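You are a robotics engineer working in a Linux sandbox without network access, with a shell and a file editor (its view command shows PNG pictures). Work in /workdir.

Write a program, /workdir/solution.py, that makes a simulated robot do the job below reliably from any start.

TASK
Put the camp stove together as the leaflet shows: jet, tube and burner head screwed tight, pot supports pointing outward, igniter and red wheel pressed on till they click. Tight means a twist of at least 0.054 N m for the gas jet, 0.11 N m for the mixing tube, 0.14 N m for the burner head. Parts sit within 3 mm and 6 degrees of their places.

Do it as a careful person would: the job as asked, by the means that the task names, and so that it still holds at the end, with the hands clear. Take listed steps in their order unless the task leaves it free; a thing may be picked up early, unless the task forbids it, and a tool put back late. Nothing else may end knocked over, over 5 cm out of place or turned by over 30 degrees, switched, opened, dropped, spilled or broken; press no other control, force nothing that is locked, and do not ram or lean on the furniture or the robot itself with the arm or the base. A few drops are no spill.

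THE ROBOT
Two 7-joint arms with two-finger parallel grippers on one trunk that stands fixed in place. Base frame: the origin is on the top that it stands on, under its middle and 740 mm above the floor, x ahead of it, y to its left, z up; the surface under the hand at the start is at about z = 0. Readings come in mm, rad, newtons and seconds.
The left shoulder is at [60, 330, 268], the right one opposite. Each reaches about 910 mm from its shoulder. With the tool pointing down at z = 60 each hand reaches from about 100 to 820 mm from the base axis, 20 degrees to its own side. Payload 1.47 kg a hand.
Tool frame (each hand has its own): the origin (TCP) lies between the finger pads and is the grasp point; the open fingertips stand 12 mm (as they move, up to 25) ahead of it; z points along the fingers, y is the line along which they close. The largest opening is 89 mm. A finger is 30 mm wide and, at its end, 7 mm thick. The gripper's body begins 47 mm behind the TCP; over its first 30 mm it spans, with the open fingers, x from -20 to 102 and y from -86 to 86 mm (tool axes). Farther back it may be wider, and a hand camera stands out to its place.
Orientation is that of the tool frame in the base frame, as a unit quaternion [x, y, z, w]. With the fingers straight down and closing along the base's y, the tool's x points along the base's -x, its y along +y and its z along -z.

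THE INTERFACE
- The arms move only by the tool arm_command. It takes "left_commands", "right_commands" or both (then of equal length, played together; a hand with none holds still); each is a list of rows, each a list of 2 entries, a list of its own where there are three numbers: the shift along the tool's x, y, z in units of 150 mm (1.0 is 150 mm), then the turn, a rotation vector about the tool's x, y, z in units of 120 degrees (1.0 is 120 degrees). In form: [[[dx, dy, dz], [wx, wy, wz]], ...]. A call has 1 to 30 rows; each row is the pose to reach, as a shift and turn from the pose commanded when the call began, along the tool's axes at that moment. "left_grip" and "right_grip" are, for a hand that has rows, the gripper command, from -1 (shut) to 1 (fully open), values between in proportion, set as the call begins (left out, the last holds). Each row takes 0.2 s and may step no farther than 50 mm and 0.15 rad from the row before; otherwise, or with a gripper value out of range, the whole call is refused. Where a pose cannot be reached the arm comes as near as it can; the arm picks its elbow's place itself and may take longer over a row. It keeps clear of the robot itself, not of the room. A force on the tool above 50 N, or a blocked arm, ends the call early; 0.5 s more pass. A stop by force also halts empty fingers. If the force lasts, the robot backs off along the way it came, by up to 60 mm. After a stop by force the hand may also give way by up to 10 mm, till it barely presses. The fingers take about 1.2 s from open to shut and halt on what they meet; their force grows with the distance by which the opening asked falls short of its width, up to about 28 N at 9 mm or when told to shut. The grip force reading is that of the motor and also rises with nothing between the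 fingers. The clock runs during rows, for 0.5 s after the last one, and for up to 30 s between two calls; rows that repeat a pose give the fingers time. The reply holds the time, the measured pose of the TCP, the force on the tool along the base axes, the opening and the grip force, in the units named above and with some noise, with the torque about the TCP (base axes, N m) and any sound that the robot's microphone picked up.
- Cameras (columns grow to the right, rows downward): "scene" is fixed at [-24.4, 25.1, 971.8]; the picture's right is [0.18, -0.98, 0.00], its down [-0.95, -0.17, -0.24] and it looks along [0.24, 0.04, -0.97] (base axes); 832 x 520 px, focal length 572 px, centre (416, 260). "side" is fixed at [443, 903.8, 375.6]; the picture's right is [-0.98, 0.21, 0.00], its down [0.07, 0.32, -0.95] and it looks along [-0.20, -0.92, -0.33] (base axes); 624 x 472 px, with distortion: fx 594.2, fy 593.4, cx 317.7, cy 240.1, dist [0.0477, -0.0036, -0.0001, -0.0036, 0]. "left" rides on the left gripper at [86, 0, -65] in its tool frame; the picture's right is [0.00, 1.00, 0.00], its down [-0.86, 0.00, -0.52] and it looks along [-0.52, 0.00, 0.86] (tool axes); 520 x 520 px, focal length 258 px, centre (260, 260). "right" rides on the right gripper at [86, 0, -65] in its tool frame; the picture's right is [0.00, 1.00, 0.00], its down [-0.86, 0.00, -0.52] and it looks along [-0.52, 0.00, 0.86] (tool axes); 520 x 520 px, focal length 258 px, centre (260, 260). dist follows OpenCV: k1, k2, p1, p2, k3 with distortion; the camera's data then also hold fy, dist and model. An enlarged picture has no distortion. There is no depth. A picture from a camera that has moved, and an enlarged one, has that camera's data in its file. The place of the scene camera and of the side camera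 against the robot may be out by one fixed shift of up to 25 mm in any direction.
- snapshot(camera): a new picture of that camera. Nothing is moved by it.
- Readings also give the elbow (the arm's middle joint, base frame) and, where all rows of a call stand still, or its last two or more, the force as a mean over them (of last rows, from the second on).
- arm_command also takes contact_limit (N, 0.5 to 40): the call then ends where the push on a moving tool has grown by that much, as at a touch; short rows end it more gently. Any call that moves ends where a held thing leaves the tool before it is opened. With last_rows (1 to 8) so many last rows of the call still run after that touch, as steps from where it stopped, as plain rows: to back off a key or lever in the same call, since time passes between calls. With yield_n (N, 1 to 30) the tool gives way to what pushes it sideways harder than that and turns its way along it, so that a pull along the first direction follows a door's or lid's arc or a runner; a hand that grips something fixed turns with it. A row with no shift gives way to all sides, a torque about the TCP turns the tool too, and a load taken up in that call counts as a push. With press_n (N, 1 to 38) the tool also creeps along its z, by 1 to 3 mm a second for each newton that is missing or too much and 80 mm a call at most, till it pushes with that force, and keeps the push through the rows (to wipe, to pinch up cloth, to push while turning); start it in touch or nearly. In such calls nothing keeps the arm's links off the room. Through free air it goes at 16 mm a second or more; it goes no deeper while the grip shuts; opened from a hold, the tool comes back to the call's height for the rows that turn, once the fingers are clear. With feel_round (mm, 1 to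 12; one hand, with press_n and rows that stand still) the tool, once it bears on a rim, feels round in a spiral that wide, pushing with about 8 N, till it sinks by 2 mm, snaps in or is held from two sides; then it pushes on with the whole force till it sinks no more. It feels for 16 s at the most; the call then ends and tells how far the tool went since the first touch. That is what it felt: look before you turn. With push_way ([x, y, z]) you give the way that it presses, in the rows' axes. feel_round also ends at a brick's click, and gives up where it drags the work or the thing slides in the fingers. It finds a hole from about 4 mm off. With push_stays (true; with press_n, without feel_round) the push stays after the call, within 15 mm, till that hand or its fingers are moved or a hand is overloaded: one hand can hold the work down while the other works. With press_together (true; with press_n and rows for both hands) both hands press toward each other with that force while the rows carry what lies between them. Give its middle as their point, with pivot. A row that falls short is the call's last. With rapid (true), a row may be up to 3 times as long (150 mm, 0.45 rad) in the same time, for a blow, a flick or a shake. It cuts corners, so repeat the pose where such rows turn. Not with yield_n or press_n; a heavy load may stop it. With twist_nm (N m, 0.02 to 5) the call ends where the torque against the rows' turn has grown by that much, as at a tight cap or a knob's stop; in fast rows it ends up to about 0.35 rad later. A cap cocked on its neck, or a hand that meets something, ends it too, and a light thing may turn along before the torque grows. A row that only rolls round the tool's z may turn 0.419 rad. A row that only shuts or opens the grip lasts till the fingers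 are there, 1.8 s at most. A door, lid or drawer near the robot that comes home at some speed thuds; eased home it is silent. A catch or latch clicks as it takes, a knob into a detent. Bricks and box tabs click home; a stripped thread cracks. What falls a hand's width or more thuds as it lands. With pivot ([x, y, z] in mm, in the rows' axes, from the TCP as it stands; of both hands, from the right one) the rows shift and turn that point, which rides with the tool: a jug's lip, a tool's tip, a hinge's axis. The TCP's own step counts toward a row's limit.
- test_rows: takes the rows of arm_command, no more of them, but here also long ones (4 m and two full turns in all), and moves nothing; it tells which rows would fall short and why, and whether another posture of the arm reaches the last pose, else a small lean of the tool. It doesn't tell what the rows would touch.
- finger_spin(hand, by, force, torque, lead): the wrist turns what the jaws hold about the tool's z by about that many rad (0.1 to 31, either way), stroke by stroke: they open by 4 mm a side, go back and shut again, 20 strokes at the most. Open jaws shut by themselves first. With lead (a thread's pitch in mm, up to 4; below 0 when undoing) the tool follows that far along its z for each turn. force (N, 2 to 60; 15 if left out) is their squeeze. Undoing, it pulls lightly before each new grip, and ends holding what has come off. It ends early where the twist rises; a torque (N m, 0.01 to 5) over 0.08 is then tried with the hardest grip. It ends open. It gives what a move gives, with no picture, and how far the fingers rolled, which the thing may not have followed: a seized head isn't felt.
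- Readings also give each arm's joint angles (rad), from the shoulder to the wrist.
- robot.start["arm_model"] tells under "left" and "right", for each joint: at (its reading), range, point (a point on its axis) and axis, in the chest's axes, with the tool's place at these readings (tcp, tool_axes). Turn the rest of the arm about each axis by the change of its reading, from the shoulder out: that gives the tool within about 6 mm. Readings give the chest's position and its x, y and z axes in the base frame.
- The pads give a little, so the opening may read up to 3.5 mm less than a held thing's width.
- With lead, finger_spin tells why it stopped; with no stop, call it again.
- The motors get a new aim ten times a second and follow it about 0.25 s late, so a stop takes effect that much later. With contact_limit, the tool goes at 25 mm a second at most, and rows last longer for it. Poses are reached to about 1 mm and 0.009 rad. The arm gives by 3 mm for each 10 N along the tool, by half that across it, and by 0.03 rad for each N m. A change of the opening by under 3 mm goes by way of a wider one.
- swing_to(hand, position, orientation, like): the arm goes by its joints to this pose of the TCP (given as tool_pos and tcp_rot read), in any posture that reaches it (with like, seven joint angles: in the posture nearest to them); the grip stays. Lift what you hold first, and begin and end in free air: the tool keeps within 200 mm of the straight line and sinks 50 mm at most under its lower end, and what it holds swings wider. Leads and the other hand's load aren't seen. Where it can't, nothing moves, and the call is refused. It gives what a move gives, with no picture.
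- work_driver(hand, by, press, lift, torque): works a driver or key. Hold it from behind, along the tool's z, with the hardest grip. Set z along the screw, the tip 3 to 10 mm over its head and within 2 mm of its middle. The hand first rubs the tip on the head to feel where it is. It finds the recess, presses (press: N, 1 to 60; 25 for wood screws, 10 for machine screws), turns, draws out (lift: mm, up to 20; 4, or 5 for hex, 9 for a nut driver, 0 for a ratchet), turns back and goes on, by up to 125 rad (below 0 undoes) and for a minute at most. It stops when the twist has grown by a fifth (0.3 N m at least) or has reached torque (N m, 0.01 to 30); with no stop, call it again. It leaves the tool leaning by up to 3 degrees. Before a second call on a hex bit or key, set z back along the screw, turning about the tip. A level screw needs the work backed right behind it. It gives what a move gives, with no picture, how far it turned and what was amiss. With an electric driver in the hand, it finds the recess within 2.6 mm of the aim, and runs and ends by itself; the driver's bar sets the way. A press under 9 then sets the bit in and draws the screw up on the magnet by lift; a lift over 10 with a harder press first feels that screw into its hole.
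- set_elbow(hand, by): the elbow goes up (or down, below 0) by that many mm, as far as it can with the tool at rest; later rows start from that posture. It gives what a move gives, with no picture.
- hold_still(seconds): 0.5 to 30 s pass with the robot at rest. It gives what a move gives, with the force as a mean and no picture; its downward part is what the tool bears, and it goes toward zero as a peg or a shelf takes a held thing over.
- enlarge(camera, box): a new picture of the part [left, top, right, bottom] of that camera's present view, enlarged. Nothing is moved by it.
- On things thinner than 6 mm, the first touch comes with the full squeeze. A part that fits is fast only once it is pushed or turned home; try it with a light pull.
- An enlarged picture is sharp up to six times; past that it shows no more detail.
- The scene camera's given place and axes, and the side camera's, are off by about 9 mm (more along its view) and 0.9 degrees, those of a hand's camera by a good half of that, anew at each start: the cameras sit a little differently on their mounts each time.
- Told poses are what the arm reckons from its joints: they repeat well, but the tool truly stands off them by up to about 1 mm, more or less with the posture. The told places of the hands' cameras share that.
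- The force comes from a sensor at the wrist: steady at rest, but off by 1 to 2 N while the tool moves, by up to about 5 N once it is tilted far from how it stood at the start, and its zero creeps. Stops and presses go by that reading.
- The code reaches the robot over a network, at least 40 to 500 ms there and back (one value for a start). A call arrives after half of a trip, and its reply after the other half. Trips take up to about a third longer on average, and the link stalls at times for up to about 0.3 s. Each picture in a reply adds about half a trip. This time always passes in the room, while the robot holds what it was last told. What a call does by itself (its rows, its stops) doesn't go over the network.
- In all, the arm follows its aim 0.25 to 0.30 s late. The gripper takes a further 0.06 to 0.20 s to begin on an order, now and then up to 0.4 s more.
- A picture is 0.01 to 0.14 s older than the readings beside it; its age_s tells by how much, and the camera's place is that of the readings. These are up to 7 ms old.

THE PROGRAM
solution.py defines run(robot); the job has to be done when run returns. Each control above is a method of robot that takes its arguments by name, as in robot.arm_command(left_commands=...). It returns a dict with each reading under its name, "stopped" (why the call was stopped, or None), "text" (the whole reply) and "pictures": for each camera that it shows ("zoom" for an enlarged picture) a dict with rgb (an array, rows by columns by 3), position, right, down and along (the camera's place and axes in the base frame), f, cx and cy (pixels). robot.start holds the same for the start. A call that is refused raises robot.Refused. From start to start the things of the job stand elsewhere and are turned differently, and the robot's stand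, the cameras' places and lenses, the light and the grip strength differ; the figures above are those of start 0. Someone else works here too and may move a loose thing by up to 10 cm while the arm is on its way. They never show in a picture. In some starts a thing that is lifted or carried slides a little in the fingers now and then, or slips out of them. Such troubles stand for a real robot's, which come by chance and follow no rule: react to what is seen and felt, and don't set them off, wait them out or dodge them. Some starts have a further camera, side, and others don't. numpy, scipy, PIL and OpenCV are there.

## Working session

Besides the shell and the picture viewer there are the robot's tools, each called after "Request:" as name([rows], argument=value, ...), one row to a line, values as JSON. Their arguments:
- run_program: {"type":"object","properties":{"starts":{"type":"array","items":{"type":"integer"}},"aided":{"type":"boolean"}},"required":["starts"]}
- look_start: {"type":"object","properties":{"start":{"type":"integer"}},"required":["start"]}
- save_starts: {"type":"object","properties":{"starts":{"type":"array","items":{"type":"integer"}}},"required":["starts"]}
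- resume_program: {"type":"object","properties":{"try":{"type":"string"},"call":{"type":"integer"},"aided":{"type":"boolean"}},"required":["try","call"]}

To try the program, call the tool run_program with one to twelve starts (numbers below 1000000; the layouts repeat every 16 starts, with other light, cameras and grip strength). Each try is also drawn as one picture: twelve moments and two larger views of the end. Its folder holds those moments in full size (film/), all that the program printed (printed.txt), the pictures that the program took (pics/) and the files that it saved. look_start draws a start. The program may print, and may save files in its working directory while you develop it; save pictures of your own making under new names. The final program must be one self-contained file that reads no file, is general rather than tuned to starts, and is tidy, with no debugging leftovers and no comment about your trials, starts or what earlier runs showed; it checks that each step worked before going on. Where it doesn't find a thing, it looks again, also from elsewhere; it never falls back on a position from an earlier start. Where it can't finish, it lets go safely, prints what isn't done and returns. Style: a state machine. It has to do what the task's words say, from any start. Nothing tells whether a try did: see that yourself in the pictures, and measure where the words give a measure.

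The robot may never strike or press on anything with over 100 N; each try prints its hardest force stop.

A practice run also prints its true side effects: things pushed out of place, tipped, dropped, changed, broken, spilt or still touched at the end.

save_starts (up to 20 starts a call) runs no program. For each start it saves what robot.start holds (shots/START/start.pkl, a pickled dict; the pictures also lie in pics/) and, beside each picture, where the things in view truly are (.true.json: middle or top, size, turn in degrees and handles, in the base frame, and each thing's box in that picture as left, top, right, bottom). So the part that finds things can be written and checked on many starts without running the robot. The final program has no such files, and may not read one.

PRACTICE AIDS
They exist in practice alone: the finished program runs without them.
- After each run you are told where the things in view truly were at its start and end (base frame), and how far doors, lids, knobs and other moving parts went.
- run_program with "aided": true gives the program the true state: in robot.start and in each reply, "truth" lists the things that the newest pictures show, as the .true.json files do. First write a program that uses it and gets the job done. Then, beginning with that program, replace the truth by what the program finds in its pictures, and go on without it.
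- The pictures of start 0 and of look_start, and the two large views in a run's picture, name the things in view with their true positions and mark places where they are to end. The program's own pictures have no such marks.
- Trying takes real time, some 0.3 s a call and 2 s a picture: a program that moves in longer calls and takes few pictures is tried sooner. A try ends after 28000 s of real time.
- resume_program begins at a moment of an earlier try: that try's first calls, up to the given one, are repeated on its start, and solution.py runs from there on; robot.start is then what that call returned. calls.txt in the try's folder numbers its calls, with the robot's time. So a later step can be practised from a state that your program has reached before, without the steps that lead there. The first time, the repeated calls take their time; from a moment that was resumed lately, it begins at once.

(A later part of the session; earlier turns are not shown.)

```bash
cd /workdir; cat src/g_plan.py
```

```text
# ---------------------------------------------------------------- choosing grips, ways and places

FLYING_GAP = 155        # under the hand or its load, on the way
PICK_PLAY = 14          # how much wider than a part the fingers open to take it, and to let it go
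RELEASE_PLAY = 8
NARROW_PLAY = 6         # to take it from a tight place
MOST_LEAN = 70 * DEG
MEETING_HEIGHT = 280
NUDGE_OPENING = 4
NUDGE_WAY = 40
NUDGE_COST = 70         # a fallen part is rather pushed to a better place than taken by a worse grip than this


@dataclass
class Pick:
    cost: float
    part: Thing
    arm: Arm
    tool: Pose
    play: float = PICK_PLAY
    push: tuple = ()        # of a nudge: the way that the shut fingers go from there

    @property
    def width(self):
        return NUDGE_OPENING if self.push else grip_width(self.part.kind, self.part.pose.inverse() @ self.tool)


@dataclass
class Target:
    cost: float
    holder: Thing           # None for the table
    seat: Pose
    entry: float            # how far over its seat the part meets the holder

    @property
    def pose(self):
        return self.holder.pose @ self.seat if self.holder else self.seat


def cost_of(choice):
    return choice.cost


def grip_on(kind, yaw=0.0, lean=0.0, offset=0.0):
    """The tool in the frame of the part that it grips; the part lies at the offset along the tool's x."""
    height = max(kind.hold, 2 + 15 * abs(math.sin(lean)) + offset * math.sin(lean))
    return (Pose.flat(kind.hold_x, 0, height, yaw) @ FLIP @ Pose.turn(y=lean)
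            @ Pose((-offset, 0, -fingertips(kind.width))))


def grip_yaws(kind):
    if kind is JET:
        return np.arange(30, 360, 60) * DEG
    return np.arange(0, 360, 180 if kind is SUPPORT else 15) * DEG


def upright_grips(kind):
    """The grips on a standing part, by style: the cost of the style and the tools in the part's frame."""
    styles = [(0, 0, 0)] + [(0, lean, 0 if kind is SUPPORT else -6 * np.sign(lean)) for lean in (-10, 10, -17, 17, -24, 24, -31)]
    if kind is IGNITER:
        styles += [(0, lean, offset) for lean, offset in ((0, -5), (0, 5), (-10, -6), (10, 6), (-17, -6), (17, 6))]
    styles += [(30, lean, offset) for lean in (0, -5, 5, -10, 10) for offset in (-9, 9)]
    return [(cost + abs(lean) / 3 + abs(offset) / 9, [grip_on(kind, yaw, lean * DEG, offset) for yaw in grip_yaws(kind)])
            for cost, lean, offset in styles]


def on_edge(support):
    return abs(support.R[2, 1]) < 0.5 and support.axis[2] < math.cos(STEEP)


def flat_grips(pose):
    """The same for a support that lies flat: by the edges of its stem or head, the fingertips reaching to below it."""
    ahead = np.array([0, -math.copysign(1, pose.R[2, 1]), 0])
    places = [(0, height, STEM_WIDTH) for height in (16, 8, 24, 0, 32, -5, 40, 48, -9)]
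    places += [(9.5, height, HEAD_WIDTH) for height in (87, 95, 79)]
    styles = []
    for camera_side, (x, height, width) in product((-UP, UP), places):
        grip = Pose((x, 0, height) - ahead * (fingertips(width) - 5), np.c_[camera_side, np.cross(ahead, camera_side), ahead])
        styles.append((abs(height - 16) / 4 + 60 * (not can_hand_over(grip)), [grip]))
    return styles


def touches(points, way, edgewise):
    """Tools whose shut fingers stand just behind a part that is to be pushed one way, each with its cost and level."""
    offsets = points - points.mean(0)
    for across in (0, -12, 12, -24, 24):
        lane = points[np.abs(offsets @ np.cross(UP, way) - across) < 4]
        if len(lane):
            hit = lane[(lane @ way).argmin()].copy()
            level = points[np.linalg.norm((points - hit)[:, :2], axis=1) < 6, 2].min()
            hit[2] = points[:, 2].min() + 8 if edgewise else level + 0.8 if level > 2.5 else -1.5
            for quarter, lean in product(range(4), (0, -14, 14, -28, 28)):
                tool = (downward(hit, bearing(way) + quarter * 90 * DEG) @ Pose.turn(y=lean * DEG)
                        @ Pose((15 * np.sign(lean), 0, -fingertips(NUDGE_OPENING))))
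                if np.sign(lean) * tool.R[:, 0] @ way < 0.5:
                    yield abs(across) / 3 + abs(lean) / 3, tool, max(level, hit[2] - 1, 2)


def can_hand_over(grip):
    """Whether a hand that holds a support like this leaves the other hand room to take it from above."""
    return grip.R[2, 0] < -0.9 and grip.p[2] < 55


def fallen_grips(kind, pose):
    """The same for a fallen part.

    Best, the hand leans over the part's top, to lean the other way as it stands the part up. Where there is no room
    for that, any grip will do that gets the part to a free place.
    """
    if kind is SUPPORT:
        return [] if on_edge(pose) else flat_grips(pose)
    waist, bottom = pose((0, 0, kind.hold + 4.5)), pose(kind.cloud)[:, 2].min()
    yaws = bearing(pose.axis) + np.arange(0, math.tau if pose.axis[2] < -0.95 else 1e-3, 30 * DEG)
    ways = [(waist, yaws, lean * DEG, offset) for lean, offset in product((0, -10, -20, -27, -35), (-10, -3, 6))]
    if abs(pose.axis[2]) < 0.45:
        ways += [(waist, yaws + math.pi, 0, offset) for offset in (-8, 0, 8)]
        ways += [(pose(kind.middle), yaws + side * 90 * DEG, 0, offset) for side in (-1, 1) for offset in (-8, 0, 8)]
    styles = []
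    for (centre, yaws, lean, offset), depth in product(ways, (10, 2.5)):
        depth = min(depth, (centre[2] - bottom - 1.5 + (15 - offset) * math.sin(lean)) / math.cos(lean))
        tools = [pose.inverse() @ downward(centre, yaw) @ Pose.turn(y=lean) for yaw in yaws]
        grips = [tool @ Pose((-offset, 0, depth - fingertips(grip_width(kind, tool)))) for tool in tools]
        down = landing(kind, grips[0].inverse())
        if depth >= 1:
            styles.append((angle_between(down.axis, UP) / (2 * DEG) + down(kind.cloud)[:, 2].min()
                           + 3 * max(0, 5 - depth) + abs(offset) / 9 + 20 * (centre is not waist), grips))
    return sorted(styles, key=lambda style: style[0])


def grip_width(kind, grip):
    if kind is SUPPORT and abs(grip.R[0, 1]) > 0.7:
        return STEM_WIDTH if grip.p[2] < 66 else HEAD_WIDTH
    return kind.height if abs(grip.R[2, 1]) > 0.7 else kind.width


def landing(kind, held):
    """How a held part comes down on the table: as upright as the hand's lean allows, the fingers off the table."""
    grip = held.inverse()
    lean = math.atan2(grip.R[2, 0], -grip.R[2, 2])
    if lean_of(grip) < STEEP:
        return Pose()
    can_erect = kind is not SUPPORT and grip.R[2, 0] > -0.1 and abs(grip.R[2, 1]) < 0.3
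    lean = min(lean % math.tau, MOST_LEAN) * can_erect
    for less in ticks(0, 16 * DEG, 2 * DEG):
        pose = kind.resting(FLIP @ Pose.turn(y=lean - less) @ Pose(R=held.R))
        pose = pose.moved(UP * max(0, 1 - hand_heights(pose @ grip, grip_width(kind, grip))[0]))
        if hand_heights(pose @ grip, grip_width(kind, grip))[3:].min() > 7:
            break
    return pose.moved(-pose(kind.middle) * (1, 1, 0))


def backed_off(tool, part):
    """The pose from which a part is looked at and taken."""
    return tool @ Pose((0, 0, tool.inverse()(part.cloud)[:, 2].min() - fingertips(part.kind.width) - 22))


class Planner:
    def __init__(self, table):
        self.table = table
        self.failed = []

    def strain(self, arm, tool, opening, cloud):
        """How awkward a pose of the hand is; infinite where it is out of reach or in the way of something."""
        to_other = min(span(point - self.table.other(arm).shoulder) for point in tool([(0, 0, 0), (0, 0, -247)]))
        if to_other < 220 or hand_heights(tool, opening)[3:].min() < 6:
            return math.inf
        if not arm.reaches(tool) or not arm.reaches(tool.moved(UP * 150)):
            return math.inf
        gaps = np.inf
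        for rise in (0, 12, 24, 36) if lean_of(tool) > 2 * DEG else [0]:
            gaps = np.minimum(gaps, hand_gaps(tool.moved(UP * rise), opening, cloud))
            if gaps[:3].min() < 1.5 or gaps[3:].min() < 5:
                return math.inf
        radius, roll = arm.polar(tool)[0], abs(arm.posture(tool)[0][6])
        failures = sum(tried is arm and span(pose.p - tool.p) < 40 and np.trace(pose.R.T @ tool.R) > 2.97
                       for tried, pose in self.failed)
        return (np.sum(20 / gaps) + 0.3 * roll + max(0, roll - 150 * DEG) * 25
                + max(0, radius - 560, 260 - radius) / 30 + max(0, 280 - to_other) / 5 + 40 * failures)

    @staticmethod
    def hidden(tool, point, cloud):
        eye = tool(CAMERA_MOUNT.p)
        way = unit(eye - point)
        along = (cloud - point) @ way
        return bool(np.any((along > 10) & (np.linalg.norm(cloud - point - np.outer(along, way), axis=1) < 16)))

    def best_pick(self, parts, active):
        """Of several parts the most awkward goes first, while it still has the choice of seats."""
        choices = []
        for part in parts:
            picks = [pick for arm in self.table.arms for pick in self.picks(part, arm, active)]
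            if not part.on and all(part.fallen and pick.cost > NUDGE_COST for pick in picks):
                picks += self.nudges(part, active)
            choices += [min(picks, key=cost_of)] if picks else []
        return max(choices, key=cost_of, default=None)

    def nudges(self, part, active):
        """Pushes that take a part out of a tight place, or lay a support that stands on its edge flat."""
        table, points = self.table, part.cloud
        edgewise = part.kind is SUPPORT and on_edge(part.pose)
        clouds = [table.obstacles(arm, part.middle, but=part) for arm in table.arms]
        neighbours = KDTree(clouds[0])

        def trouble(way):
            gaps = [neighbours.query(points + way * gone + 4 * UP)[0] for gone in ticks(10, NUDGE_WAY, 10)]
            end = part.middle + way * NUDGE_WAY
            radius = min(span(end - arm.shoulder) for arm in table.arms)
            return (600 * max(np.mean(gap < 3.5) for gap in gaps) + np.mean(40 - gaps[-1].clip(0, 40))
                    + max(0, 290 - radius) / 3 + span(end - table.base.pose.p) / 30)

        ways = [heading(bearing(part.pose.R[:, 1]) + a * DEG) for a in range(0, 360, 20)]
        ways = [way for way in ways if not edgewise or abs(way @ part.pose.R[:, 1]) > 0.7]
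        troubles = np.array([trouble(way) - 100 * edgewise * abs(way @ part.pose.R[:, 1]) for way in ways])
        options = [(more + cost, way, tool, level) for way, more in zip(ways, troubles - troubles.min())
                   for cost, tool, level in touches(points, way, edgewise)]
        found = []
        for cost, way, tool, level in sorted(options, key=lambda option: option[0]):
            if NUDGE_COST + cost > min((pick.cost for pick in found), default=NUDGE_COST + 80):
                break
            starts = (tool.moved(-way * back) for back in range(4, 44, 3))
            start = next((pose for pose in starts
                          if hand_gaps(pose, NUDGE_OPENING, points).min() > (12 if edgewise else 4)), None)
            push = way * (12 + 14 if edgewise else 4 + NUDGE_WAY)
            for arm, cloud in zip(table.arms, clouds) if start else ():
                strain = max(self.strain(arm, start.moved(push * share), NUDGE_OPENING, cloud[cloud[:, 2] > level + 0.5])
                             for share in (0, 0.5, 1))
                if strain < math.inf:
                    found.append(Pick(NUDGE_COST + cost + strain + 6 * (arm is not active), part, arm, start, 0, tuple(push)))
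        return found

    def picks(self, part, arm, active):
        kind = part.kind
        cloud = self.table.obstacles(arm, part.pose.p, but=part)
        if part.disturbed:
            cloud = cloud[cloud[:, 2] > part.cloud[:, 2].min() + 2.5]
        found = []
        styles = fallen_grips(kind, part.pose) if part.fallen else upright_grips(kind)
        for play, (style, grips) in product((PICK_PLAY, NARROW_PLAY), styles):
            style += 40 * (play < PICK_PLAY)
            onward, opening = None, grip_width(kind, grips[0]) + play
            for grip in grips:
                tool, least = part.pose @ grip, min((pick.cost for pick in found), default=math.inf)
                cost = style + self.strain(arm, tool, opening, cloud) if style < least else math.inf
                if cost >= least:
                    continue
                if onward is None or kind is SUPPORT:
                    target = self.best_seat(part, arm, grip.inverse())
                    onward = target.cost if target else 0 if part.fallen else math.inf if kind is SUPPORT else 60
                cost += onward + 4 * self.hidden(backed_off(tool, part), part.middle, cloud)
                cost += angle_between(tool.R[:, 0], arm.aim.R[:, 0]) + span(tool.p - arm.aim.p) / 400 if arm is active else 6
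                if cost < math.inf:
                    found.append(Pick(cost, part, arm, tool, play))
        return found

    def free_arc(self, part, arm):
        """The least and most roll between which the hand can turn a part on its thread."""
        kind, seat = part.kind, self.table.base.pose @ part.kind.seats[0]
        cloud = self.table.obstacles(arm, seat.p, but=part)
        radius, azimuth, height, _ = arm.polar(seat @ grip_on(kind))
        best, run = [], []
        for roll in np.arange(-160, 161, 10) * DEG:
            tool = arm.at_polar(radius, azimuth, height, roll)
            gaps = hand_gaps(tool, kind.width + RELEASE_PLAY, cloud)
            run = run + [roll] if arm.reaches(tool) and gaps[:3].min() > 1.5 and gaps[3:].min() > 8 else []
            best = max(best, run, key=len)
        return (best[0], best[-1]) if len(best) > 13 else None

    def best_seat(self, part, arm, held):
        """The best way to bring the part, held like this, to its place on the stove."""
        kind, base = part.kind, self.table.base
        cloud = self.table.obstacles(arm, base.pose.p, but=part)
        arc = self.free_arc(part, arm) if kind.twist else (-math.pi, math.pi)
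        if arc is None or lean_of(held.inverse()) > STEEP:
            return None
        if kind is SUPPORT:
            seats = self.table.vacant(base, SOCKETS, but=part)
        else:
            seats = [kind.seats[0] @ Pose.turn(z=yaw * DEG) for yaw in range(0, 360, 15)]
        targets = []
        for seat in seats:
            tool = base.pose @ seat @ held.inverse()
            roll = arm.polar(tool)[3]
            cost = self.strain(arm, tool, kind.width + RELEASE_PLAY, cloud)
            if kind.twist:
                cost += 0.6 * (arc[1] - roll) + 15 / (arc[1] - arc[0])
            if cost < math.inf and arc[0] <= roll <= arc[1]:
                targets.append(Target(cost, base, seat, kind.entry - seat.p[2]))
        return min(targets, key=cost_of, default=None)

    def best_stopover(self, part, arm, overview):
        """The best place to put the part down at, so that it can be taken anew by either hand."""
        table, kind = self.table, part.kind
        steep = part.held_steeply
        if kind is SUPPORT and not steep:
            places = [(table.rest, slot @ LEAN_IN_SLOT, 8) for slot in table.vacant(table.rest, SLOTS)]
        else:
            things = np.vstack([thing.cloud for thing in table.things if thing.known and thing is not part])
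            takers = [arm] if part.disturbed else table.arms
            spots = [spot for spot in table_grid(*WORK_AREA, 30).reshape(-1, 3)
                     if all(260 < span(spot - taker.shoulder) < 620 for taker in takers) and spot[0] > 130
                     and np.linalg.norm((things - spot)[:, :2], axis=1).min() > kind.size / 2 + 35
                     and overview.read(overview.bare, table_grid(spot, max(40, kind.size / 2), 10)).mean() > 0.8]
            spots.sort(key=lambda spot: span(spot - arm.aim.p))
            down = landing(kind, part.place)
            places = [(None, Pose.flat(*spot, yaw * DEG) @ down, 0)
                      for spot in (spots if steep else spots[:10]) for yaw in range(0, 360, 20)]
        targets = [Target(0, *place) for place in places]
        cloud, backdrop = table.obstacles(arm, table.base.pose.p, but=part, radius=750), table.backdrop()
        for target in targets:
            tool = target.pose @ part.place.inverse()
            target.cost = span(tool.p - arm.aim.p) / 60 + self.strain(arm, tool, arm.opening + RELEASE_PLAY, cloud)
            if steep and target.cost < math.inf:
                target.cost += 60 - hand_gaps(tool.moved(UP * 100), FULL_OPENING, backdrop).min()
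        return min((target for target in targets if target.cost < math.inf), key=cost_of, default=None)

    def best_meeting(self, part, giver):
        """Where a support that was taken lying flat is held upright, and how the other hand takes it there."""
        taker = self.table.other(giver)
        grips = upright_grips(SUPPORT)[0][1]
        onward = [min(getattr(self.best_seat(part, taker, grip.inverse()), "cost", 60), 60) for grip in grips]
        clouds = [self.table.obstacles(arm, WORK_AREA[0], but=part, radius=600) for arm in (giver, taker)]
        meetings = []
        for x, y, yaw in product((240, 300, 360), (-60, 0, 60), range(0, 360, 30)):
            place = Pose.flat(x, y, MEETING_HEIGHT, yaw * DEG)
            giving = place @ part.place.inverse()
            if giving.axis[1] * giver.outward < -0.8:
                cost = self.strain(giver, giving, FULL_OPENING, clouds[0]) + abs(giving.axis[0]) + abs(y) / 60
                meetings += [(cost + more + self.strain(taker, place @ grip, FULL_OPENING, clouds[1]), giving, grip)
                             for grip, more in zip(grips, onward)]
        cost, giving, grip = min(meetings, key=lambda meeting: meeting[0])
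        if cost == math.inf:
            raise Blocked("the hands can't meet")
        return giving, grip

    def viewpoints(self, part, active):
        """Poses over the stove from which a camera sees a fitted part, the best first; a support must show its side."""
        height = max(thing.cloud[:, 2].max() for thing in self.table.on(self.table.base)) + 47
        found = []
        for arm in self.table.arms:
            radius, azimuth, _, _ = arm.polar(part.pose)
            cloud = self.table.obstacles(arm, part.pose.p, but=part)
            for roll in np.arange(-150, 151, 30) * DEG:
                tool = arm.at_polar(np.clip(radius, 230, 620), azimuth, height, roll)
                camera = tool @ CAMERA_MOUNT
                sight = part.pose.inverse()(camera.p)
                poor = (part.kind is SUPPORT and abs(sight[1]) < abs(sight[0]) or self.hidden(tool, part.middle, cloud)
                        or angle_between(camera.axis, unit(part.middle - camera.p)) > 30 * DEG)
                cost = self.strain(arm, tool, FULL_OPENING, cloud) + 30 * poor
                cost += 2 * abs(roll - arm.polar(arm.aim)[3]) if arm is active else 20
                if cost < math.inf:
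                    found.append(Pick(cost, part, arm, tool))
        return sorted(found, key=cost_of)

    def route(self, arm, goal):
        """Poses high over the table through which the arm can swing to the goal without meeting the leaflet."""
        hang = max([25] + [arm.pose.p[2] - thing.cloud[:, 2].min() for thing in self.table.on(arm)])
        hang += 110 * (max(lean_of(arm.aim), lean_of(goal)) > STEEP)
        backdrop = self.table.backdrop()

        def gap(tool):
            return hand_gaps(tool.moved(UP * (10 - hang)), 60, backdrop).min()

        for level in (FLYING_GAP + hang, 325 + hang):
            first, last = (pose.at_height(max(level, pose.p[2])) for pose in (arm.aim, goal))
            needed = min(30, gap(first), gap(last)) - 3
            for limit in (math.inf, 450, 350, 260):
                ends = [arm.polar(first), arm.polar(last)]
                stops = [np.r_[limit, end[1:]] for end in ends if end[0] > limit + 20]
                way = [ends[0], *stops, ends[1]]
                if all(gap(arm.at_polar(*(a + (b - a) * t))) >= needed
                       for a, b in zip(way, way[1:]) for t in np.linspace(0.1, 0.9, 9)):
                    return [first, *(arm.at_polar(*stop) for stop in stops), last]
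        raise Blocked("no way past the leaflet")

    def lookouts(self, near):
        """Poses from which the hands' cameras see the table, the nearest to a place first."""
        backdrop = self.table.backdrop()
        rings = [(280, (-85, -35, 15))] + [(500, (-70, -40, -10, 15))] * self.table.leaflet.known
        poses = [(arm, arm.at_polar(radius, arm.outward * azimuth * DEG, 330, 0)) for arm in self.table.arms
                 for radius, azimuths in rings for azimuth in azimuths]
        safe = [(arm, pose) for arm, pose in poses if hand_gaps(pose.at_height(0), 90, backdrop).min() > 20]
        return sorted(safe, key=lambda item: span(item[1].p - near))
```

```bash
cd /workdir; cat src/f_table.py src/d_find.py src/b_things.py
```

```text
# ---------------------------------------------------------------- where everything is

def column(centre, radius, bottom, top):
    return Lathe([(radius, bottom), (radius, top), (0, top)], at=centre).surface(18)


CAMERA_POST = [column((0, 0), 50, 0, 80), box(-60, 67, -24, 24, 78, 107).surface(12)]


@dataclass(eq=False)
class Thing:
    kind: Kind
    place: Pose = None      # relative to what it is on; None while it has not been found
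    on: object = None       # the base, the rest or an arm; None on the table
    done: bool = False
    disturbed: bool = False     # it has dropped or been pushed, so it may not stand upright
    measured: bool = False      # of the base: it has been seen from close by and from all sides
    last_yaw: float = None      # how it was turned when it went missing
    doubts: int = 0             # how often it has failed to show from close by
    elusive: bool = False       # a whole search has missed it, so a faint sighting is worth a closer look

    @property
    def pose(self):
        return self.on.pose @ self.place if self.on else self.place

    @property
    def known(self):
        return self.place is not None and (not isinstance(self.on, Thing) or self.on.known)

    @property
    def middle(self):
        return self.pose(self.kind.middle)

    @property
    def cloud(self):
        return self.pose(self.kind.cloud)

    @property
    def shape(self):
        return self.kind.solids, self.pose

    @property
    def fallen(self):
        return self.pose.axis[2] < math.cos(STEEP)

    @property
    def held_steeply(self):
        """Whether the hand that holds it has to lean far over to hold it upright."""
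        return lean_of(self.place.inverse()) > STEEP

    def put(self, place, on=None):
        self.place, self.on = place, on

    def lose(self):
        self.last_yaw = self.pose.yaw if self.known else self.last_yaw
        self.put(None)
        self.disturbed, self.doubts = bool(self.kind.tilts), 0


class Table:
    def __init__(self, arms):
        self.arms = arms
        self.base, self.rest, self.leaflet = Thing(BASE), Thing(REST), Thing(LEAFLET)
        supports = [Thing(SUPPORT, slot @ LEAN_IN_SLOT, self.rest) for slot in SLOTS]
        plainest_first = [Thing(kind) for kind in (PEG_BLOCK, HEAD, GUARD, WHEEL, COLLAR, TUBE, IGNITER, JET)]
        self.things = [self.leaflet, self.base, self.rest, *plainest_first, *supports]
        self.fixtures = CAMERA_POST + [
            np.vstack([column(arm.shoulder, 64, 0, 12), column(arm.shoulder, 45, 0, 300)]) for arm in arms
        ] + [column(arm.shoulder - (75, 0, 0), 25, 0, 50) for arm in arms]
        self.false_leads = []

    def on(self, holder):
        return [thing for thing in self.things if thing.on is holder and thing.known]

    def vacant(self, holder, seats, but=None):
        taken = [thing.place.p for thing in self.on(holder) if thing is not but]
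        return [seat for seat in seats if holder.known and all(span(spot - seat.p) > 10 for spot in taken)]

    def other(self, arm):
        return self.arms[arm is self.arms[0]]

    def missing(self):
        return [thing for thing in self.things if thing.place is None]

    def obstacles(self, arm, near, but=None, radius=260):
        """Points of everything near a place that the arm's hand has to keep off."""
        clouds = [thing.cloud for thing in self.things if thing.known and thing is not but and thing.on is not arm]
        cloud = np.vstack([*clouds, *self.fixtures, self.backdrop(), column(self.other(arm).parking.p, 75, 440, 700)])
        return cloud[np.linalg.norm((cloud - near)[:, :2], axis=1) < radius]

    def backdrop(self):
        """Points of the leaflet, and of the wall that may stand right behind it."""
        wall = [(x, 105, z) for x in ticks(-900, 900, 50) for z in ticks(100, 700, 50)]
        return self.leaflet.pose(np.vstack([LEAFLET.cloud, wall])) if self.leaflet.known else np.zeros((0, 3))

    def blockers(self, arm, thing):
        """What may hide a thing from the arm's camera."""
        return [arm.fingers()] + [other.shape for other in self.things if other is not thing and other.known
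                                  and other is not self.leaflet and span(other.pose.p - thing.pose.p) < 130]

    def explain_robot(self, view):
        for cloud in self.fixtures:
            view.explain(cloud)
        for arm in self.arms:
            clouds = arm.hand_clouds() + [thing.cloud for thing in self.on(arm)]
            if np.linalg.norm(view.camera.p - arm.pose(CAMERA_MOUNT.p)) < 50:
                for cloud in clouds:
                    view.explain(cloud)
            else:
                view.explain(np.vstack([*clouds, arm.pose(rectangle(60, 110, -20, 20, -47))]), margin=45)
                joints = arm.shoulder + 268 * UP, arm.reading("elbow"), arm.pose((0, 0, -300))
                for a, b in zip(joints, joints[1:]):
                    view.explain(ticks(a, b, 40), margin=60)

    def update(self, view, area, only_missing=False):
        """Finds the things that stand in the area anew, and gives those that were seen."""
        self.explain_robot(view)
        seen = []
        for thing in self.things:
            if thing is self.leaflet:
                self.update_leaflet(view, area, only_missing)
            elif thing.on is None:
                wanted = not thing.known or not only_missing and span(thing.pose.p - area[0]) < area[1]
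                if wanted and self.update_thing(thing, view, area):
                    seen.append(thing)
            if thing.known and thing.on is None:
                self.explain_thing(thing, view)
        return seen

    def explain_thing(self, thing, view):
        flat = thing.kind in FLAT_KINDS
        view.explain(thing.cloud, flat=flat)
        for solid in thing.kind.solids[1:] if flat else []:
            view.explain(thing.pose(solid.surface(10)))
        for other in self.on(thing):
            self.explain_thing(other, view)

    def update_thing(self, thing, view, area):
        def expected(sighting):
            return thing.known and span(sighting.pose.p - thing.pose.p) < (25 if thing.measured or thing is not self.base else 45)

        def merit(sighting):
            return sighting.score + 0.15 * expected(sighting) + 0.1 * (thing is self.base)

        if thing.kind is SUPPORT and not thing.known and self.back_in_slot(thing, view):
            return True
        for spot in self.false_leads if thing.disturbed and not thing.known else []:
            view.explain(column(spot[:2], 30, 0, 10))
        found = sightings(view, thing.kind, area) if thing.kind.patch else []
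        found += sightings_of_fallen(view, thing.kind, area) if thing.disturbed else []
        best = max((sighting for sighting in found if self.may_hold(sighting.pose(thing.kind.middle))), key=merit, default=None)
        if best is None or merit(best) < (0.24 if thing.elusive and not thing.known else 0.38):
            return False
        if thing is self.base and thing.measured and expected(best):
            return True
        if thing is self.rest or thing.measured:
            best.pose = self.way_round(thing, best.pose, view)
        thing.place = self.settled(thing, best.pose, view) if thing.disturbed else best.pose
        return True

    def back_in_slot(self, support, view):
        """Whether a support that has slipped from the fingers stands in the rest again."""
        for slot in self.vacant(self.rest, SLOTS):
            poses = [self.rest.pose @ slot @ LEAN_IN_SLOT @ lean for lean in SIDE_LEANS]
            in_view = view.contains(view.project(poses[0](SUPPORT.cloud))).all()
            untried = all(span(poses[0].p - spot) > 20 for spot in self.false_leads)
            if in_view and untried and locate(SUPPORT.solids, poses, view, 6, (1, 2, 0, 0.03, 0.02, 0.05), steps=8)[1] > 0.7:
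                support.put(slot @ LEAN_IN_SLOT, self.rest)
                return True
        return False

    def settled(self, part, pose, view):
        """The pose moved along the line of sight till the part rests on what is under it, unless it is well clear of that."""
        plates = [thing for thing in self.things if thing.kind in FLAT_KINDS and thing.known]

        def clearance(candidate):
            points = candidate(part.kind.cloud)
            ground = np.zeros(len(points))
            for thing in plates:
                solid = thing.kind.solids[0]
                over = solid.hides(thing.pose.inverse()(points) * (1.1, 1.05, 0) - UP, UP * 1e5)
                ground[over] = solid.surface(50)[:, 2].max()
            return (points[:, 2] - ground).min()

        if clearance(pose) > 4:
            return pose
        raised = (view.along_sight(pose, part.kind.middle, rise) for rise in np.arange(-4, 30, 0.25))
        return next((candidate for candidate in raised if clearance(candidate) > -0.13), pose)

    def may_hold(self, point):
        """Whether a place is off the robot's feet, within an arm's reach and before the wall."""
        return (70 < min(span(point - arm.shoulder) for arm in self.arms) < 780 and span(point) > 70
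                and (not self.leaflet.known or self.leaflet.pose.inverse()(point)[1] < 105))

    def way_round(self, holder, pose, view):
        """Of the turns in which the base or the rest looks much the same, the one that fits best."""
        yaw = holder.pose.yaw if holder.known else holder.last_yaw

        def merit(candidate):
            parts = [(thing.kind.solids, candidate @ thing.place) for thing in self.things if thing.on is holder]
            qualities = [refine(holder.kind.solids, candidate, view, (1, 1, 0, 0, 0, 0.01))[1]]
            qualities += [refine(*part, view, (2, 2, 0, 0, 0, 0), reaches=(3, 3))[1] / len(parts) for part in parts]
            return sum(qualities) + (0 if yaw is None else 0.1 * math.cos(candidate.yaw - yaw))

        return max((pose @ Pose.turn(z=a * DEG) for a in range(0, 360, 90 if holder is self.base else 180)), key=merit)

    def update_leaflet(self, view, area, only_missing):
        if not self.leaflet.known:
            sighting = sight_leaflet(view)
            self.leaflet.place = sighting.pose if sighting.score > 0.6 else None
        elif not only_missing and np.linalg.norm(self.leaflet.cloud - area[0], axis=1).min() < area[1]:
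            pose, quality = locate(LEAFLET.solids, [self.leaflet.pose], view, 14, (3, 10, 0, 0, 0, 0.01), steps=8)
            if quality > 0.6:
                self.leaflet.place = pose

    def shift(self, by):
        for thing in self.on(None):
            thing.place = thing.place.moved(by)


# ---------------------------------------------------------------- finding things on the table

@dataclass
class Sighting:
    pose: Pose
    score: float


def table_grid(centre, radius, gap):
    steps = np.arange(-radius, radius + gap / 2, gap)
    x, y = np.meshgrid(centre[0] + steps, centre[1] + steps)
    return np.dstack([x, y, np.zeros_like(x)])


def colour_peaks(view, kind, area):
    """Places that show the kind's colour with bare table around, as (score, pose)."""
    inner, outer, height = kind.patch
    gap = max(2.0, outer / 7)
    grid = table_grid(*area, gap)
    match = view.likeness(kind.colour, kind.slack) * (1 - view.bare)
    inside = view.read(np.where(view.explained, 0, match), grid + UP * height, 0.1)
    around = view.read(np.where(view.explained, np.maximum(view.bare, 0.7), view.bare), grid + UP * height, 0.6)
    best, turned = np.zeros(inside.shape), np.zeros(inside.shape)
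    for yaw in np.arange(0, math.pi, 12 * DEG) if kind.length else [0.0]:
        cells = table_grid((0, 0), math.ceil((kind.border + kind.length + 10) / gap) * gap, gap)
        x, y, _ = np.moveaxis(Pose.turn(z=-yaw)(cells), -1, 0)
        r = np.hypot(x, (np.abs(y) - kind.length).clip(0))
        means = [cv2.filter2D(image, -1, mask / mask.sum()) for image, mask in (
            (inside, (r >= inner) & (r <= outer)), (around, (r >= kind.border) & (r <= kind.border + 10)))]
        score = means[0] * means[1] ** 3
        turned[score > best] = yaw
        best = np.maximum(best, score)
    return [(score, Pose.flat(*grid[k], turned[k])) for score, k in peaks(best, grid, kind.border + kind.length + 10)]


def peaks(scores, grid, apart, count=3):
    for _ in range(count):
        k = np.unravel_index(scores.argmax(), scores.shape)
        if scores[k] > 0.08:
            yield scores[k], k
        scores = np.where(np.linalg.norm(grid - grid[k], axis=-1) < apart, 0, scores)


def sightings(view, kind, area):
    found = []
    for score, place in colour_peaks(view, kind, area):
        if found and score < 0.4 * found[0].score:
            break
        turns = [Pose.turn(z=a * DEG) for a in (-8, -4, 0, 4, 8)] if kind.length else kind.turns(8 * DEG)
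        radius = 5 + 0.1 * kind.border + 0.2 * kind.length
        spread = (8, 8, 6 * (kind is BASE), 0, 0, 0.3 * bool(kind.period))
        pose, quality = locate(kind.solids, [place @ turn for turn in turns], view, radius, spread, steps=6)
        found.append(Sighting(view.along_sight(pose, kind.middle, -pose.p[2]), math.sqrt(score) * quality))
    return found


def sightings_of_fallen(view, kind, area):
    """The same for a part that may lie any way up, and on or against other things."""
    gap = 2.0
    grid = table_grid(*area, gap) + UP * max(kind.width / 2, 6)
    match = view.likeness(kind.colour, np.multiply(kind.slack, 1.6 if kind is SUPPORT else 1.3))
    match *= (1 - view.covered) * (1 - np.where(view.explained, view.likeness(REST.colour, REST.slack), view.bare))
    inside = view.read(match, grid)
    around = view.read(np.maximum(view.bare, view.explained * (1 - match)), grid, 0.8)
    scores = np.zeros(inside.shape)
    for tilt, spin in zip(kind.tilts, kind.spins):
        for stance in kind.stances(np.zeros(3), tilt, spin):
            shape, border = silhouette(stance(kind.cloud), gap)
            scores = np.maximum(scores, cv2.filter2D(inside, -1, shape) * cv2.filter2D(around, -1, border).clip(0) ** 3)
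    found = []
    for score, k in peaks(scores, grid, kind.size / 2 + 10):
        if found and math.sqrt(score) < found[0].score:
            break
        pose, quality = fit_fallen(view, kind, grid[k], 8 + kind.size / 6)
        found.append(Sighting(pose, math.sqrt(score) * quality))
    return found


def silhouette(points, gap):
    """Filters that take the mean over a shape seen from above, and over a band around it."""
    half = math.ceil((np.abs(points[:, :2]).max() + 16) / gap)
    outside = np.ones((2 * half + 1, 2 * half + 1), np.uint8)
    columns, rows = np.round(points[:, :2] / gap + half).astype(int).T
    outside[rows, columns] = 0
    distance = gap * cv2.distanceTransform(outside, cv2.DIST_L2, 3)
    return [mask / mask.sum() for mask in (distance == 0, (distance > 6) & (distance < 15))]


def fit_fallen(view, kind, spot, radius, blockers=()):
    """The pose and quality of the stance that fits best, on the table or on something flat."""
    fits = []
    for (tilt, spin), level in product(zip(kind.tilts, kind.spins), (0, 10)):
        stances = [stance.moved(UP * level) for stance in kind.stances(spot, tilt, spin)]
        spread = (5, 5, 5, 0.12, 0.12, 0.3 * bool(kind.period)) if spin % 180 else (3, 5, 5, 0.12, 0.01, 0.01)
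        pose, quality = locate(kind.solids, stances, view, radius, spread, blockers, steps=8)
        fits.append((quality + 0.04 * ((tilt == 0) + (level == 0)), pose, quality))
    _, pose, quality = max(fits, key=lambda fit: fit[0])
    return (Pose.flat(*pose.p, pose.yaw) if pose.axis[2] > math.cos(6 * DEG) else pose), quality


def sight_leaflet(view):
    """The leaflet, told by paper just inside its board's outline and bare table just outside."""
    paper = view.likeness(LEAFLET.colour, LEAFLET.slack) - view.bare
    left, right, _, top = np.array(BOARD, float)
    up = unit(top - left)
    rim = [(point, up) for point in ticks(left, right, 30)[1:-1]]
    rim += [(corner + up * height, unit(other - corner)) for corner, other in ((left, right), (right, left))
            for height in ticks(15, 200, 25)]
    points, inward = (np.array(values) for values in zip(*rim))
    grid = table_grid(*WORK_AREA, 12).reshape(-1, 3)
    fits = []
    for yaw in np.arange(0, math.tau, 3 * DEG):
        turn = Pose.turn(z=yaw)
        across, behind, _ = ((grid - WORK_AREA[0]) @ turn.R).T
        places = grid[(behind > 50) & (behind < 550) & (np.abs(across) < 400), None]
        score = np.mean(view.read(paper, places + turn(points + 12 * inward))
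                        - view.read(paper, places + turn(points - 12 * inward)), 1) / 2
        fits.append(Sighting(turn.moved(places[score.argmax(), 0]), score.max()))
    best = max(fits, key=lambda fit: fit.score)
    best.pose, _ = locate(LEAFLET.solids, [best.pose @ Pose.turn(z=a * DEG) for a in (-2, 0, 2)], view, 12,
                          (10, 10, 0, 0, 0, 0.05), steps=6)
    return best


# ---------------------------------------------------------------- what the things look like and where they go

@dataclass(eq=False)
class Kind:
    name: str
    solids: list
    colour: tuple = ()      # log red/green, log green/blue and log green, each less the table's
    slack: tuple = ()       # how far the colour may stray
    patch: tuple = ()       # inner radius, outer radius and height of the ring that shows the colour
    border: float = 0.0     # the radius from which the bare table shows
    length: float = 0.0     # half the length over which an oblong thing's patch is drawn out along its y
    period: float = 0.0     # the turn after which it looks the same; 0 for a round thing
    width: float = 0.0      # where it is gripped: the width, and the fingertips' height over its bottom
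    hold: float = 0.0
    hold_x: float = 0.0
    seats: tuple = ()       # where it ends, in the stove's frame
    entry: float = 0.0      # the height in that frame at which its bottom meets its counterpart
    twist: float = 0.0      # the twist to which it is screwed
    clicks: bool = False
    tilts: tuple = ()       # the tilts, in degrees, at which it can come to rest after a fall
    spins: tuple = (30,) * 4    # and its turn about its own axis at each of them

    @cached_property
    def cloud(self):
        extent = np.ptp(surface_of(self.solids, 50), axis=0).max()
        return surface_of(self.solids, np.clip(extent / 30, 3, 14))

    @cached_property
    def height(self):
        return self.cloud[:, 2].max()

    @cached_property
    def middle(self):
        return (self.cloud.min(0) + self.cloud.max(0)) / 2

    @cached_property
    def size(self):
        return np.ptp(self.cloud, axis=0).max()

    def resting(self, pose):
        """The pose raised or lowered till the thing touches the table."""
        return pose.moved(-UP * pose(self.cloud)[:, 2].min())

    def stances(self, spot, tilt, spin):
        """Its poses on the table, with its middle over a spot, at this tilt and in all directions."""
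        gap = min(12 * DEG, 8 / self.size)
        poses = [Pose.turn(z=yaw) @ Pose.turn(y=tilt * DEG) @ Pose.turn(z=spin * DEG)
                 for yaw in np.arange(0, math.tau if tilt % 180 else max(self.period, gap) - 1e-6, gap)]
        return [self.resting(pose.moved(spot - pose(self.middle))) for pose in poses]

    def turns(self, gap):
        """Its differently looking turns about the upright."""
        return [Pose.turn(z=a) for a in np.arange(0, max(self.period, gap) - 1e-6, gap)]


def support_solids():
    teeth = [(36 - 2.65 * k, 92 - 1.4 * (k % 2)) for k in range(21)]
    rim = [(-7, 0), (7, 0), (7, 66), (36, 82), *teeth, (-17, 82), (-7, 72.5)]
    lines = [((a[0], y, a[1]), (b[0], y, b[1])) for y in (-1.5, 1.5) for a, b in ring_of(rim)]
    lines += [((x, -1.5, z), (x, 1.5, z)) for x, z in rim]
    return [plate([(-7, 0), (7, 0), (7, 80), (-7, 80)], 3, lines),
            plate([(7, 66), (36, 82), (36, 90.6), (-17, 90.6), (-17, 82), (-7, 72.5)], 3, [])]


SOCKETS = tuple(Pose.turn(z=(45 + 90 * k) * DEG) @ Pose((55, 0, 12)) for k in range(4))
SLOTS = tuple(Pose((-9.5, 48 * (k - 1.5), 10)) for k in range(4))
STEM_WIDTH, HEAD_WIDTH = 14, 53
LEAN_IN_SLOT = Pose.turn(y=1.9 * DEG)
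SIDE_LEANS = [Pose.turn(x=a * DEG) for a in (0, -1.5, 1.5, -3, 3, -4.5, 4.5)]

BASE = Kind("stove base", [
    Lathe([(0, 2.5), (74.87, 2.5), (74.87, 8.8), (71.95, 12), (0, 12)]),
    Lathe([(20, 12), (20, 14), (10.95, 14), (10.95, 25), (9.95, 26), (3.5, 26), (3.5, 33.3), (2.95, 34), (0, 34)],
          smooth=(0, 5, 6)),
    Lathe([(8.95, 12), (8.95, 15), (4, 15), (4, 28), (3, 29), (0, 29)], at=(-46, 0)),
    Lathe([(4, 21), (4, 32), (3, 33), (0, 33)], at=(92, 0)),
    box(70.4, 105.4, -11.7, 11.7, 2.6, 21),
    *(box(-11.5, 11.5, -6.1, 6.1, 0, 20, socket) for socket in SOCKETS),
    *(box(-1, 1, -1, 1, 0, 1, socket, ring_of(rectangle(-9, 9, -3.5, 3.5, 20))) for socket in SOCKETS)],
    (0.48, 0.22, -0.4), (0.32, 0.55, 0.8), (30, 68, 12), 86, period=math.tau)
REST = Kind("slotted rest", [box(-36.8, 36.8, -94.3, 94.3, 0, 9.8),
                             *(box(-12, 12, -6.8, 6.8, 0, 17.7, slot) for slot in SLOTS)],
            (0.18, 0.05, -0.8), (0.15, 0.2, 0.5), (0, 32, 10), 46, length=58, period=math.tau)
PEG_BLOCK = Kind("peg block", [box(-22.5, 22.5, -22.5, 22.5, 0, 9), Lathe([(3, 9), (3, 21), (0, 21)])],
                 (0.18, 0.05, -0.65), (0.15, 0.2, 0.5), (6, 20, 9), 32, period=90 * DEG)
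BOARD = [(-210, -96.5, 0), (210, -96.5, 0), (210, 55, 265), (-210, 55, 265)]
LEAFLET = Kind("leaflet", [Block(*([(x, -96.5, 0), (x, 96.5, 0), (x, 55, 265)] for x in (-210, 210)),
                                 lines=ring_of(BOARD))],
               (-0.11, -0.22, 0.2), (0.08, 0.12, 0.45), period=math.tau)

JET = Kind("gas jet", [Block(hexagon(8, 0), hexagon(8, 12)), Block(hexagon(5, 12), hexagon(3, 16))],
           (0.13, 0.65, -0.4), (0.15, 0.5, 0.9), (0, 6.5, 10), 12, period=60 * DEG,
           width=13.9, hold=3, seats=(Pose((0, 0, 26)),), entry=34, twist=0.10, tilts=(0, 90, 137))
TUBE = Kind("mixing tube", [Lathe([(0, 0), (14.5, 0), (14.5, 44), (13.5, 45), (10, 45), (10, 56), (9, 57), (6.85, 57),
                                   (6.85, 1)], smooth=(8,))],
            (-0.09, -0.17, -0.3), (0.1, 0.15, 1.0), (0, 13, 50), 20,
            width=29, hold=20, seats=(Pose((0, 0, 14)),), entry=42, twist=0.19, tilts=(0, 90, 180))
COLLAR = Kind("air collar", [Lathe([(15.25, 0), (19.5, 0), (19.5, 16), (18.9, 16.6), (16.2, 16.6), (15.25, 15.6),
                                    (15.25, 0)], smooth=(2, 6))],
              (-0.58, -0.69, -0.7), (0.45, 0.3, 1.0), (15, 19, 14), 25,
              width=39, hold=5, seats=(Pose((0, 0, 14)),), entry=71, tilts=(0, 90))
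GUARD = Kind("wind guard", [Lathe([(10.5, 0), (14, 0), (27.9, 4.4), (28.9, 13.4), (27.3, 13.4), (26, 5.6), (10.5, 2.4),
                                   (10.5, 0)], smooth=(1, 7))],
             (-0.13, -0.23, -0.2), (0.1, 0.15, 1.0), (13, 27, 7), 33,
             width=57.5, hold=2.5, seats=(Pose((0, 0, 59)),), entry=71, tilts=(0, 180))
HEAD = Kind("burner head", [Lathe([(0, 11), (10.3, 11), (10.3, 0), (13.9, 0), (13.9, 14), (20, 14), (20, 26),
                                   (15, 28.6), (8, 30.4), (0, 31)], smooth=(1, 7, 8))],
            (0.12, 0.4, -0.4), (0.12, 0.25, 0.8), (0, 18, 25), 27,
            width=40, hold=14.5, seats=(Pose((0, 0, 61)),), entry=71, twist=0.24, tilts=(0, 67, 90, 180))
IGNITER = Kind("igniter", [Lathe([(0, 0), (9, 0), (9, 36), (7, 39), (3, 39), (3, 60), (0.7, 60), (0.7, 67), (0, 67)],
                                 smooth=(2, 6))],
               (-0.09, -0.18, -1.5), (0.2, 0.25, 0.8), (0, 8, 20), 16,
               width=18, hold=19, seats=(Pose((-46, 0, 15)),), entry=29, clicks=True, tilts=(0, 90))
SUPPORT = Kind("pot support", support_solids(), (-0.12, -0.26, 0.0), (0.1, 0.16, 1.2), period=math.tau,
               width=3, hold=73, hold_x=5, seats=SOCKETS, entry=32, tilts=(90, 90, 70.5, 83), spins=(90, -90, 0, 180))
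WHEEL = Kind("valve wheel", [Lathe([(0, 11), (4.5, 11), (4.5, 0), (14.85, 0), (14.85, 15.1), (13.05, 17.5), (0, 17.5)],
                                   smooth=(1,))],
             (1.0, -0.09, -0.9), (0.5, 0.2, 0.8), (0, 13, 15), 20,
             width=29.7, hold=3, seats=(Pose((92, 0, 22.3)),), entry=33, clicks=True, tilts=(0, 90, 180))

FLAT_KINDS = (BASE, REST, PEG_BLOCK)     # a dropped part may lie on their first solid
ORDER = (JET, TUBE, COLLAR, GUARD, HEAD, IGNITER, SUPPORT, SUPPORT, SUPPORT, SUPPORT, WHEEL)
```

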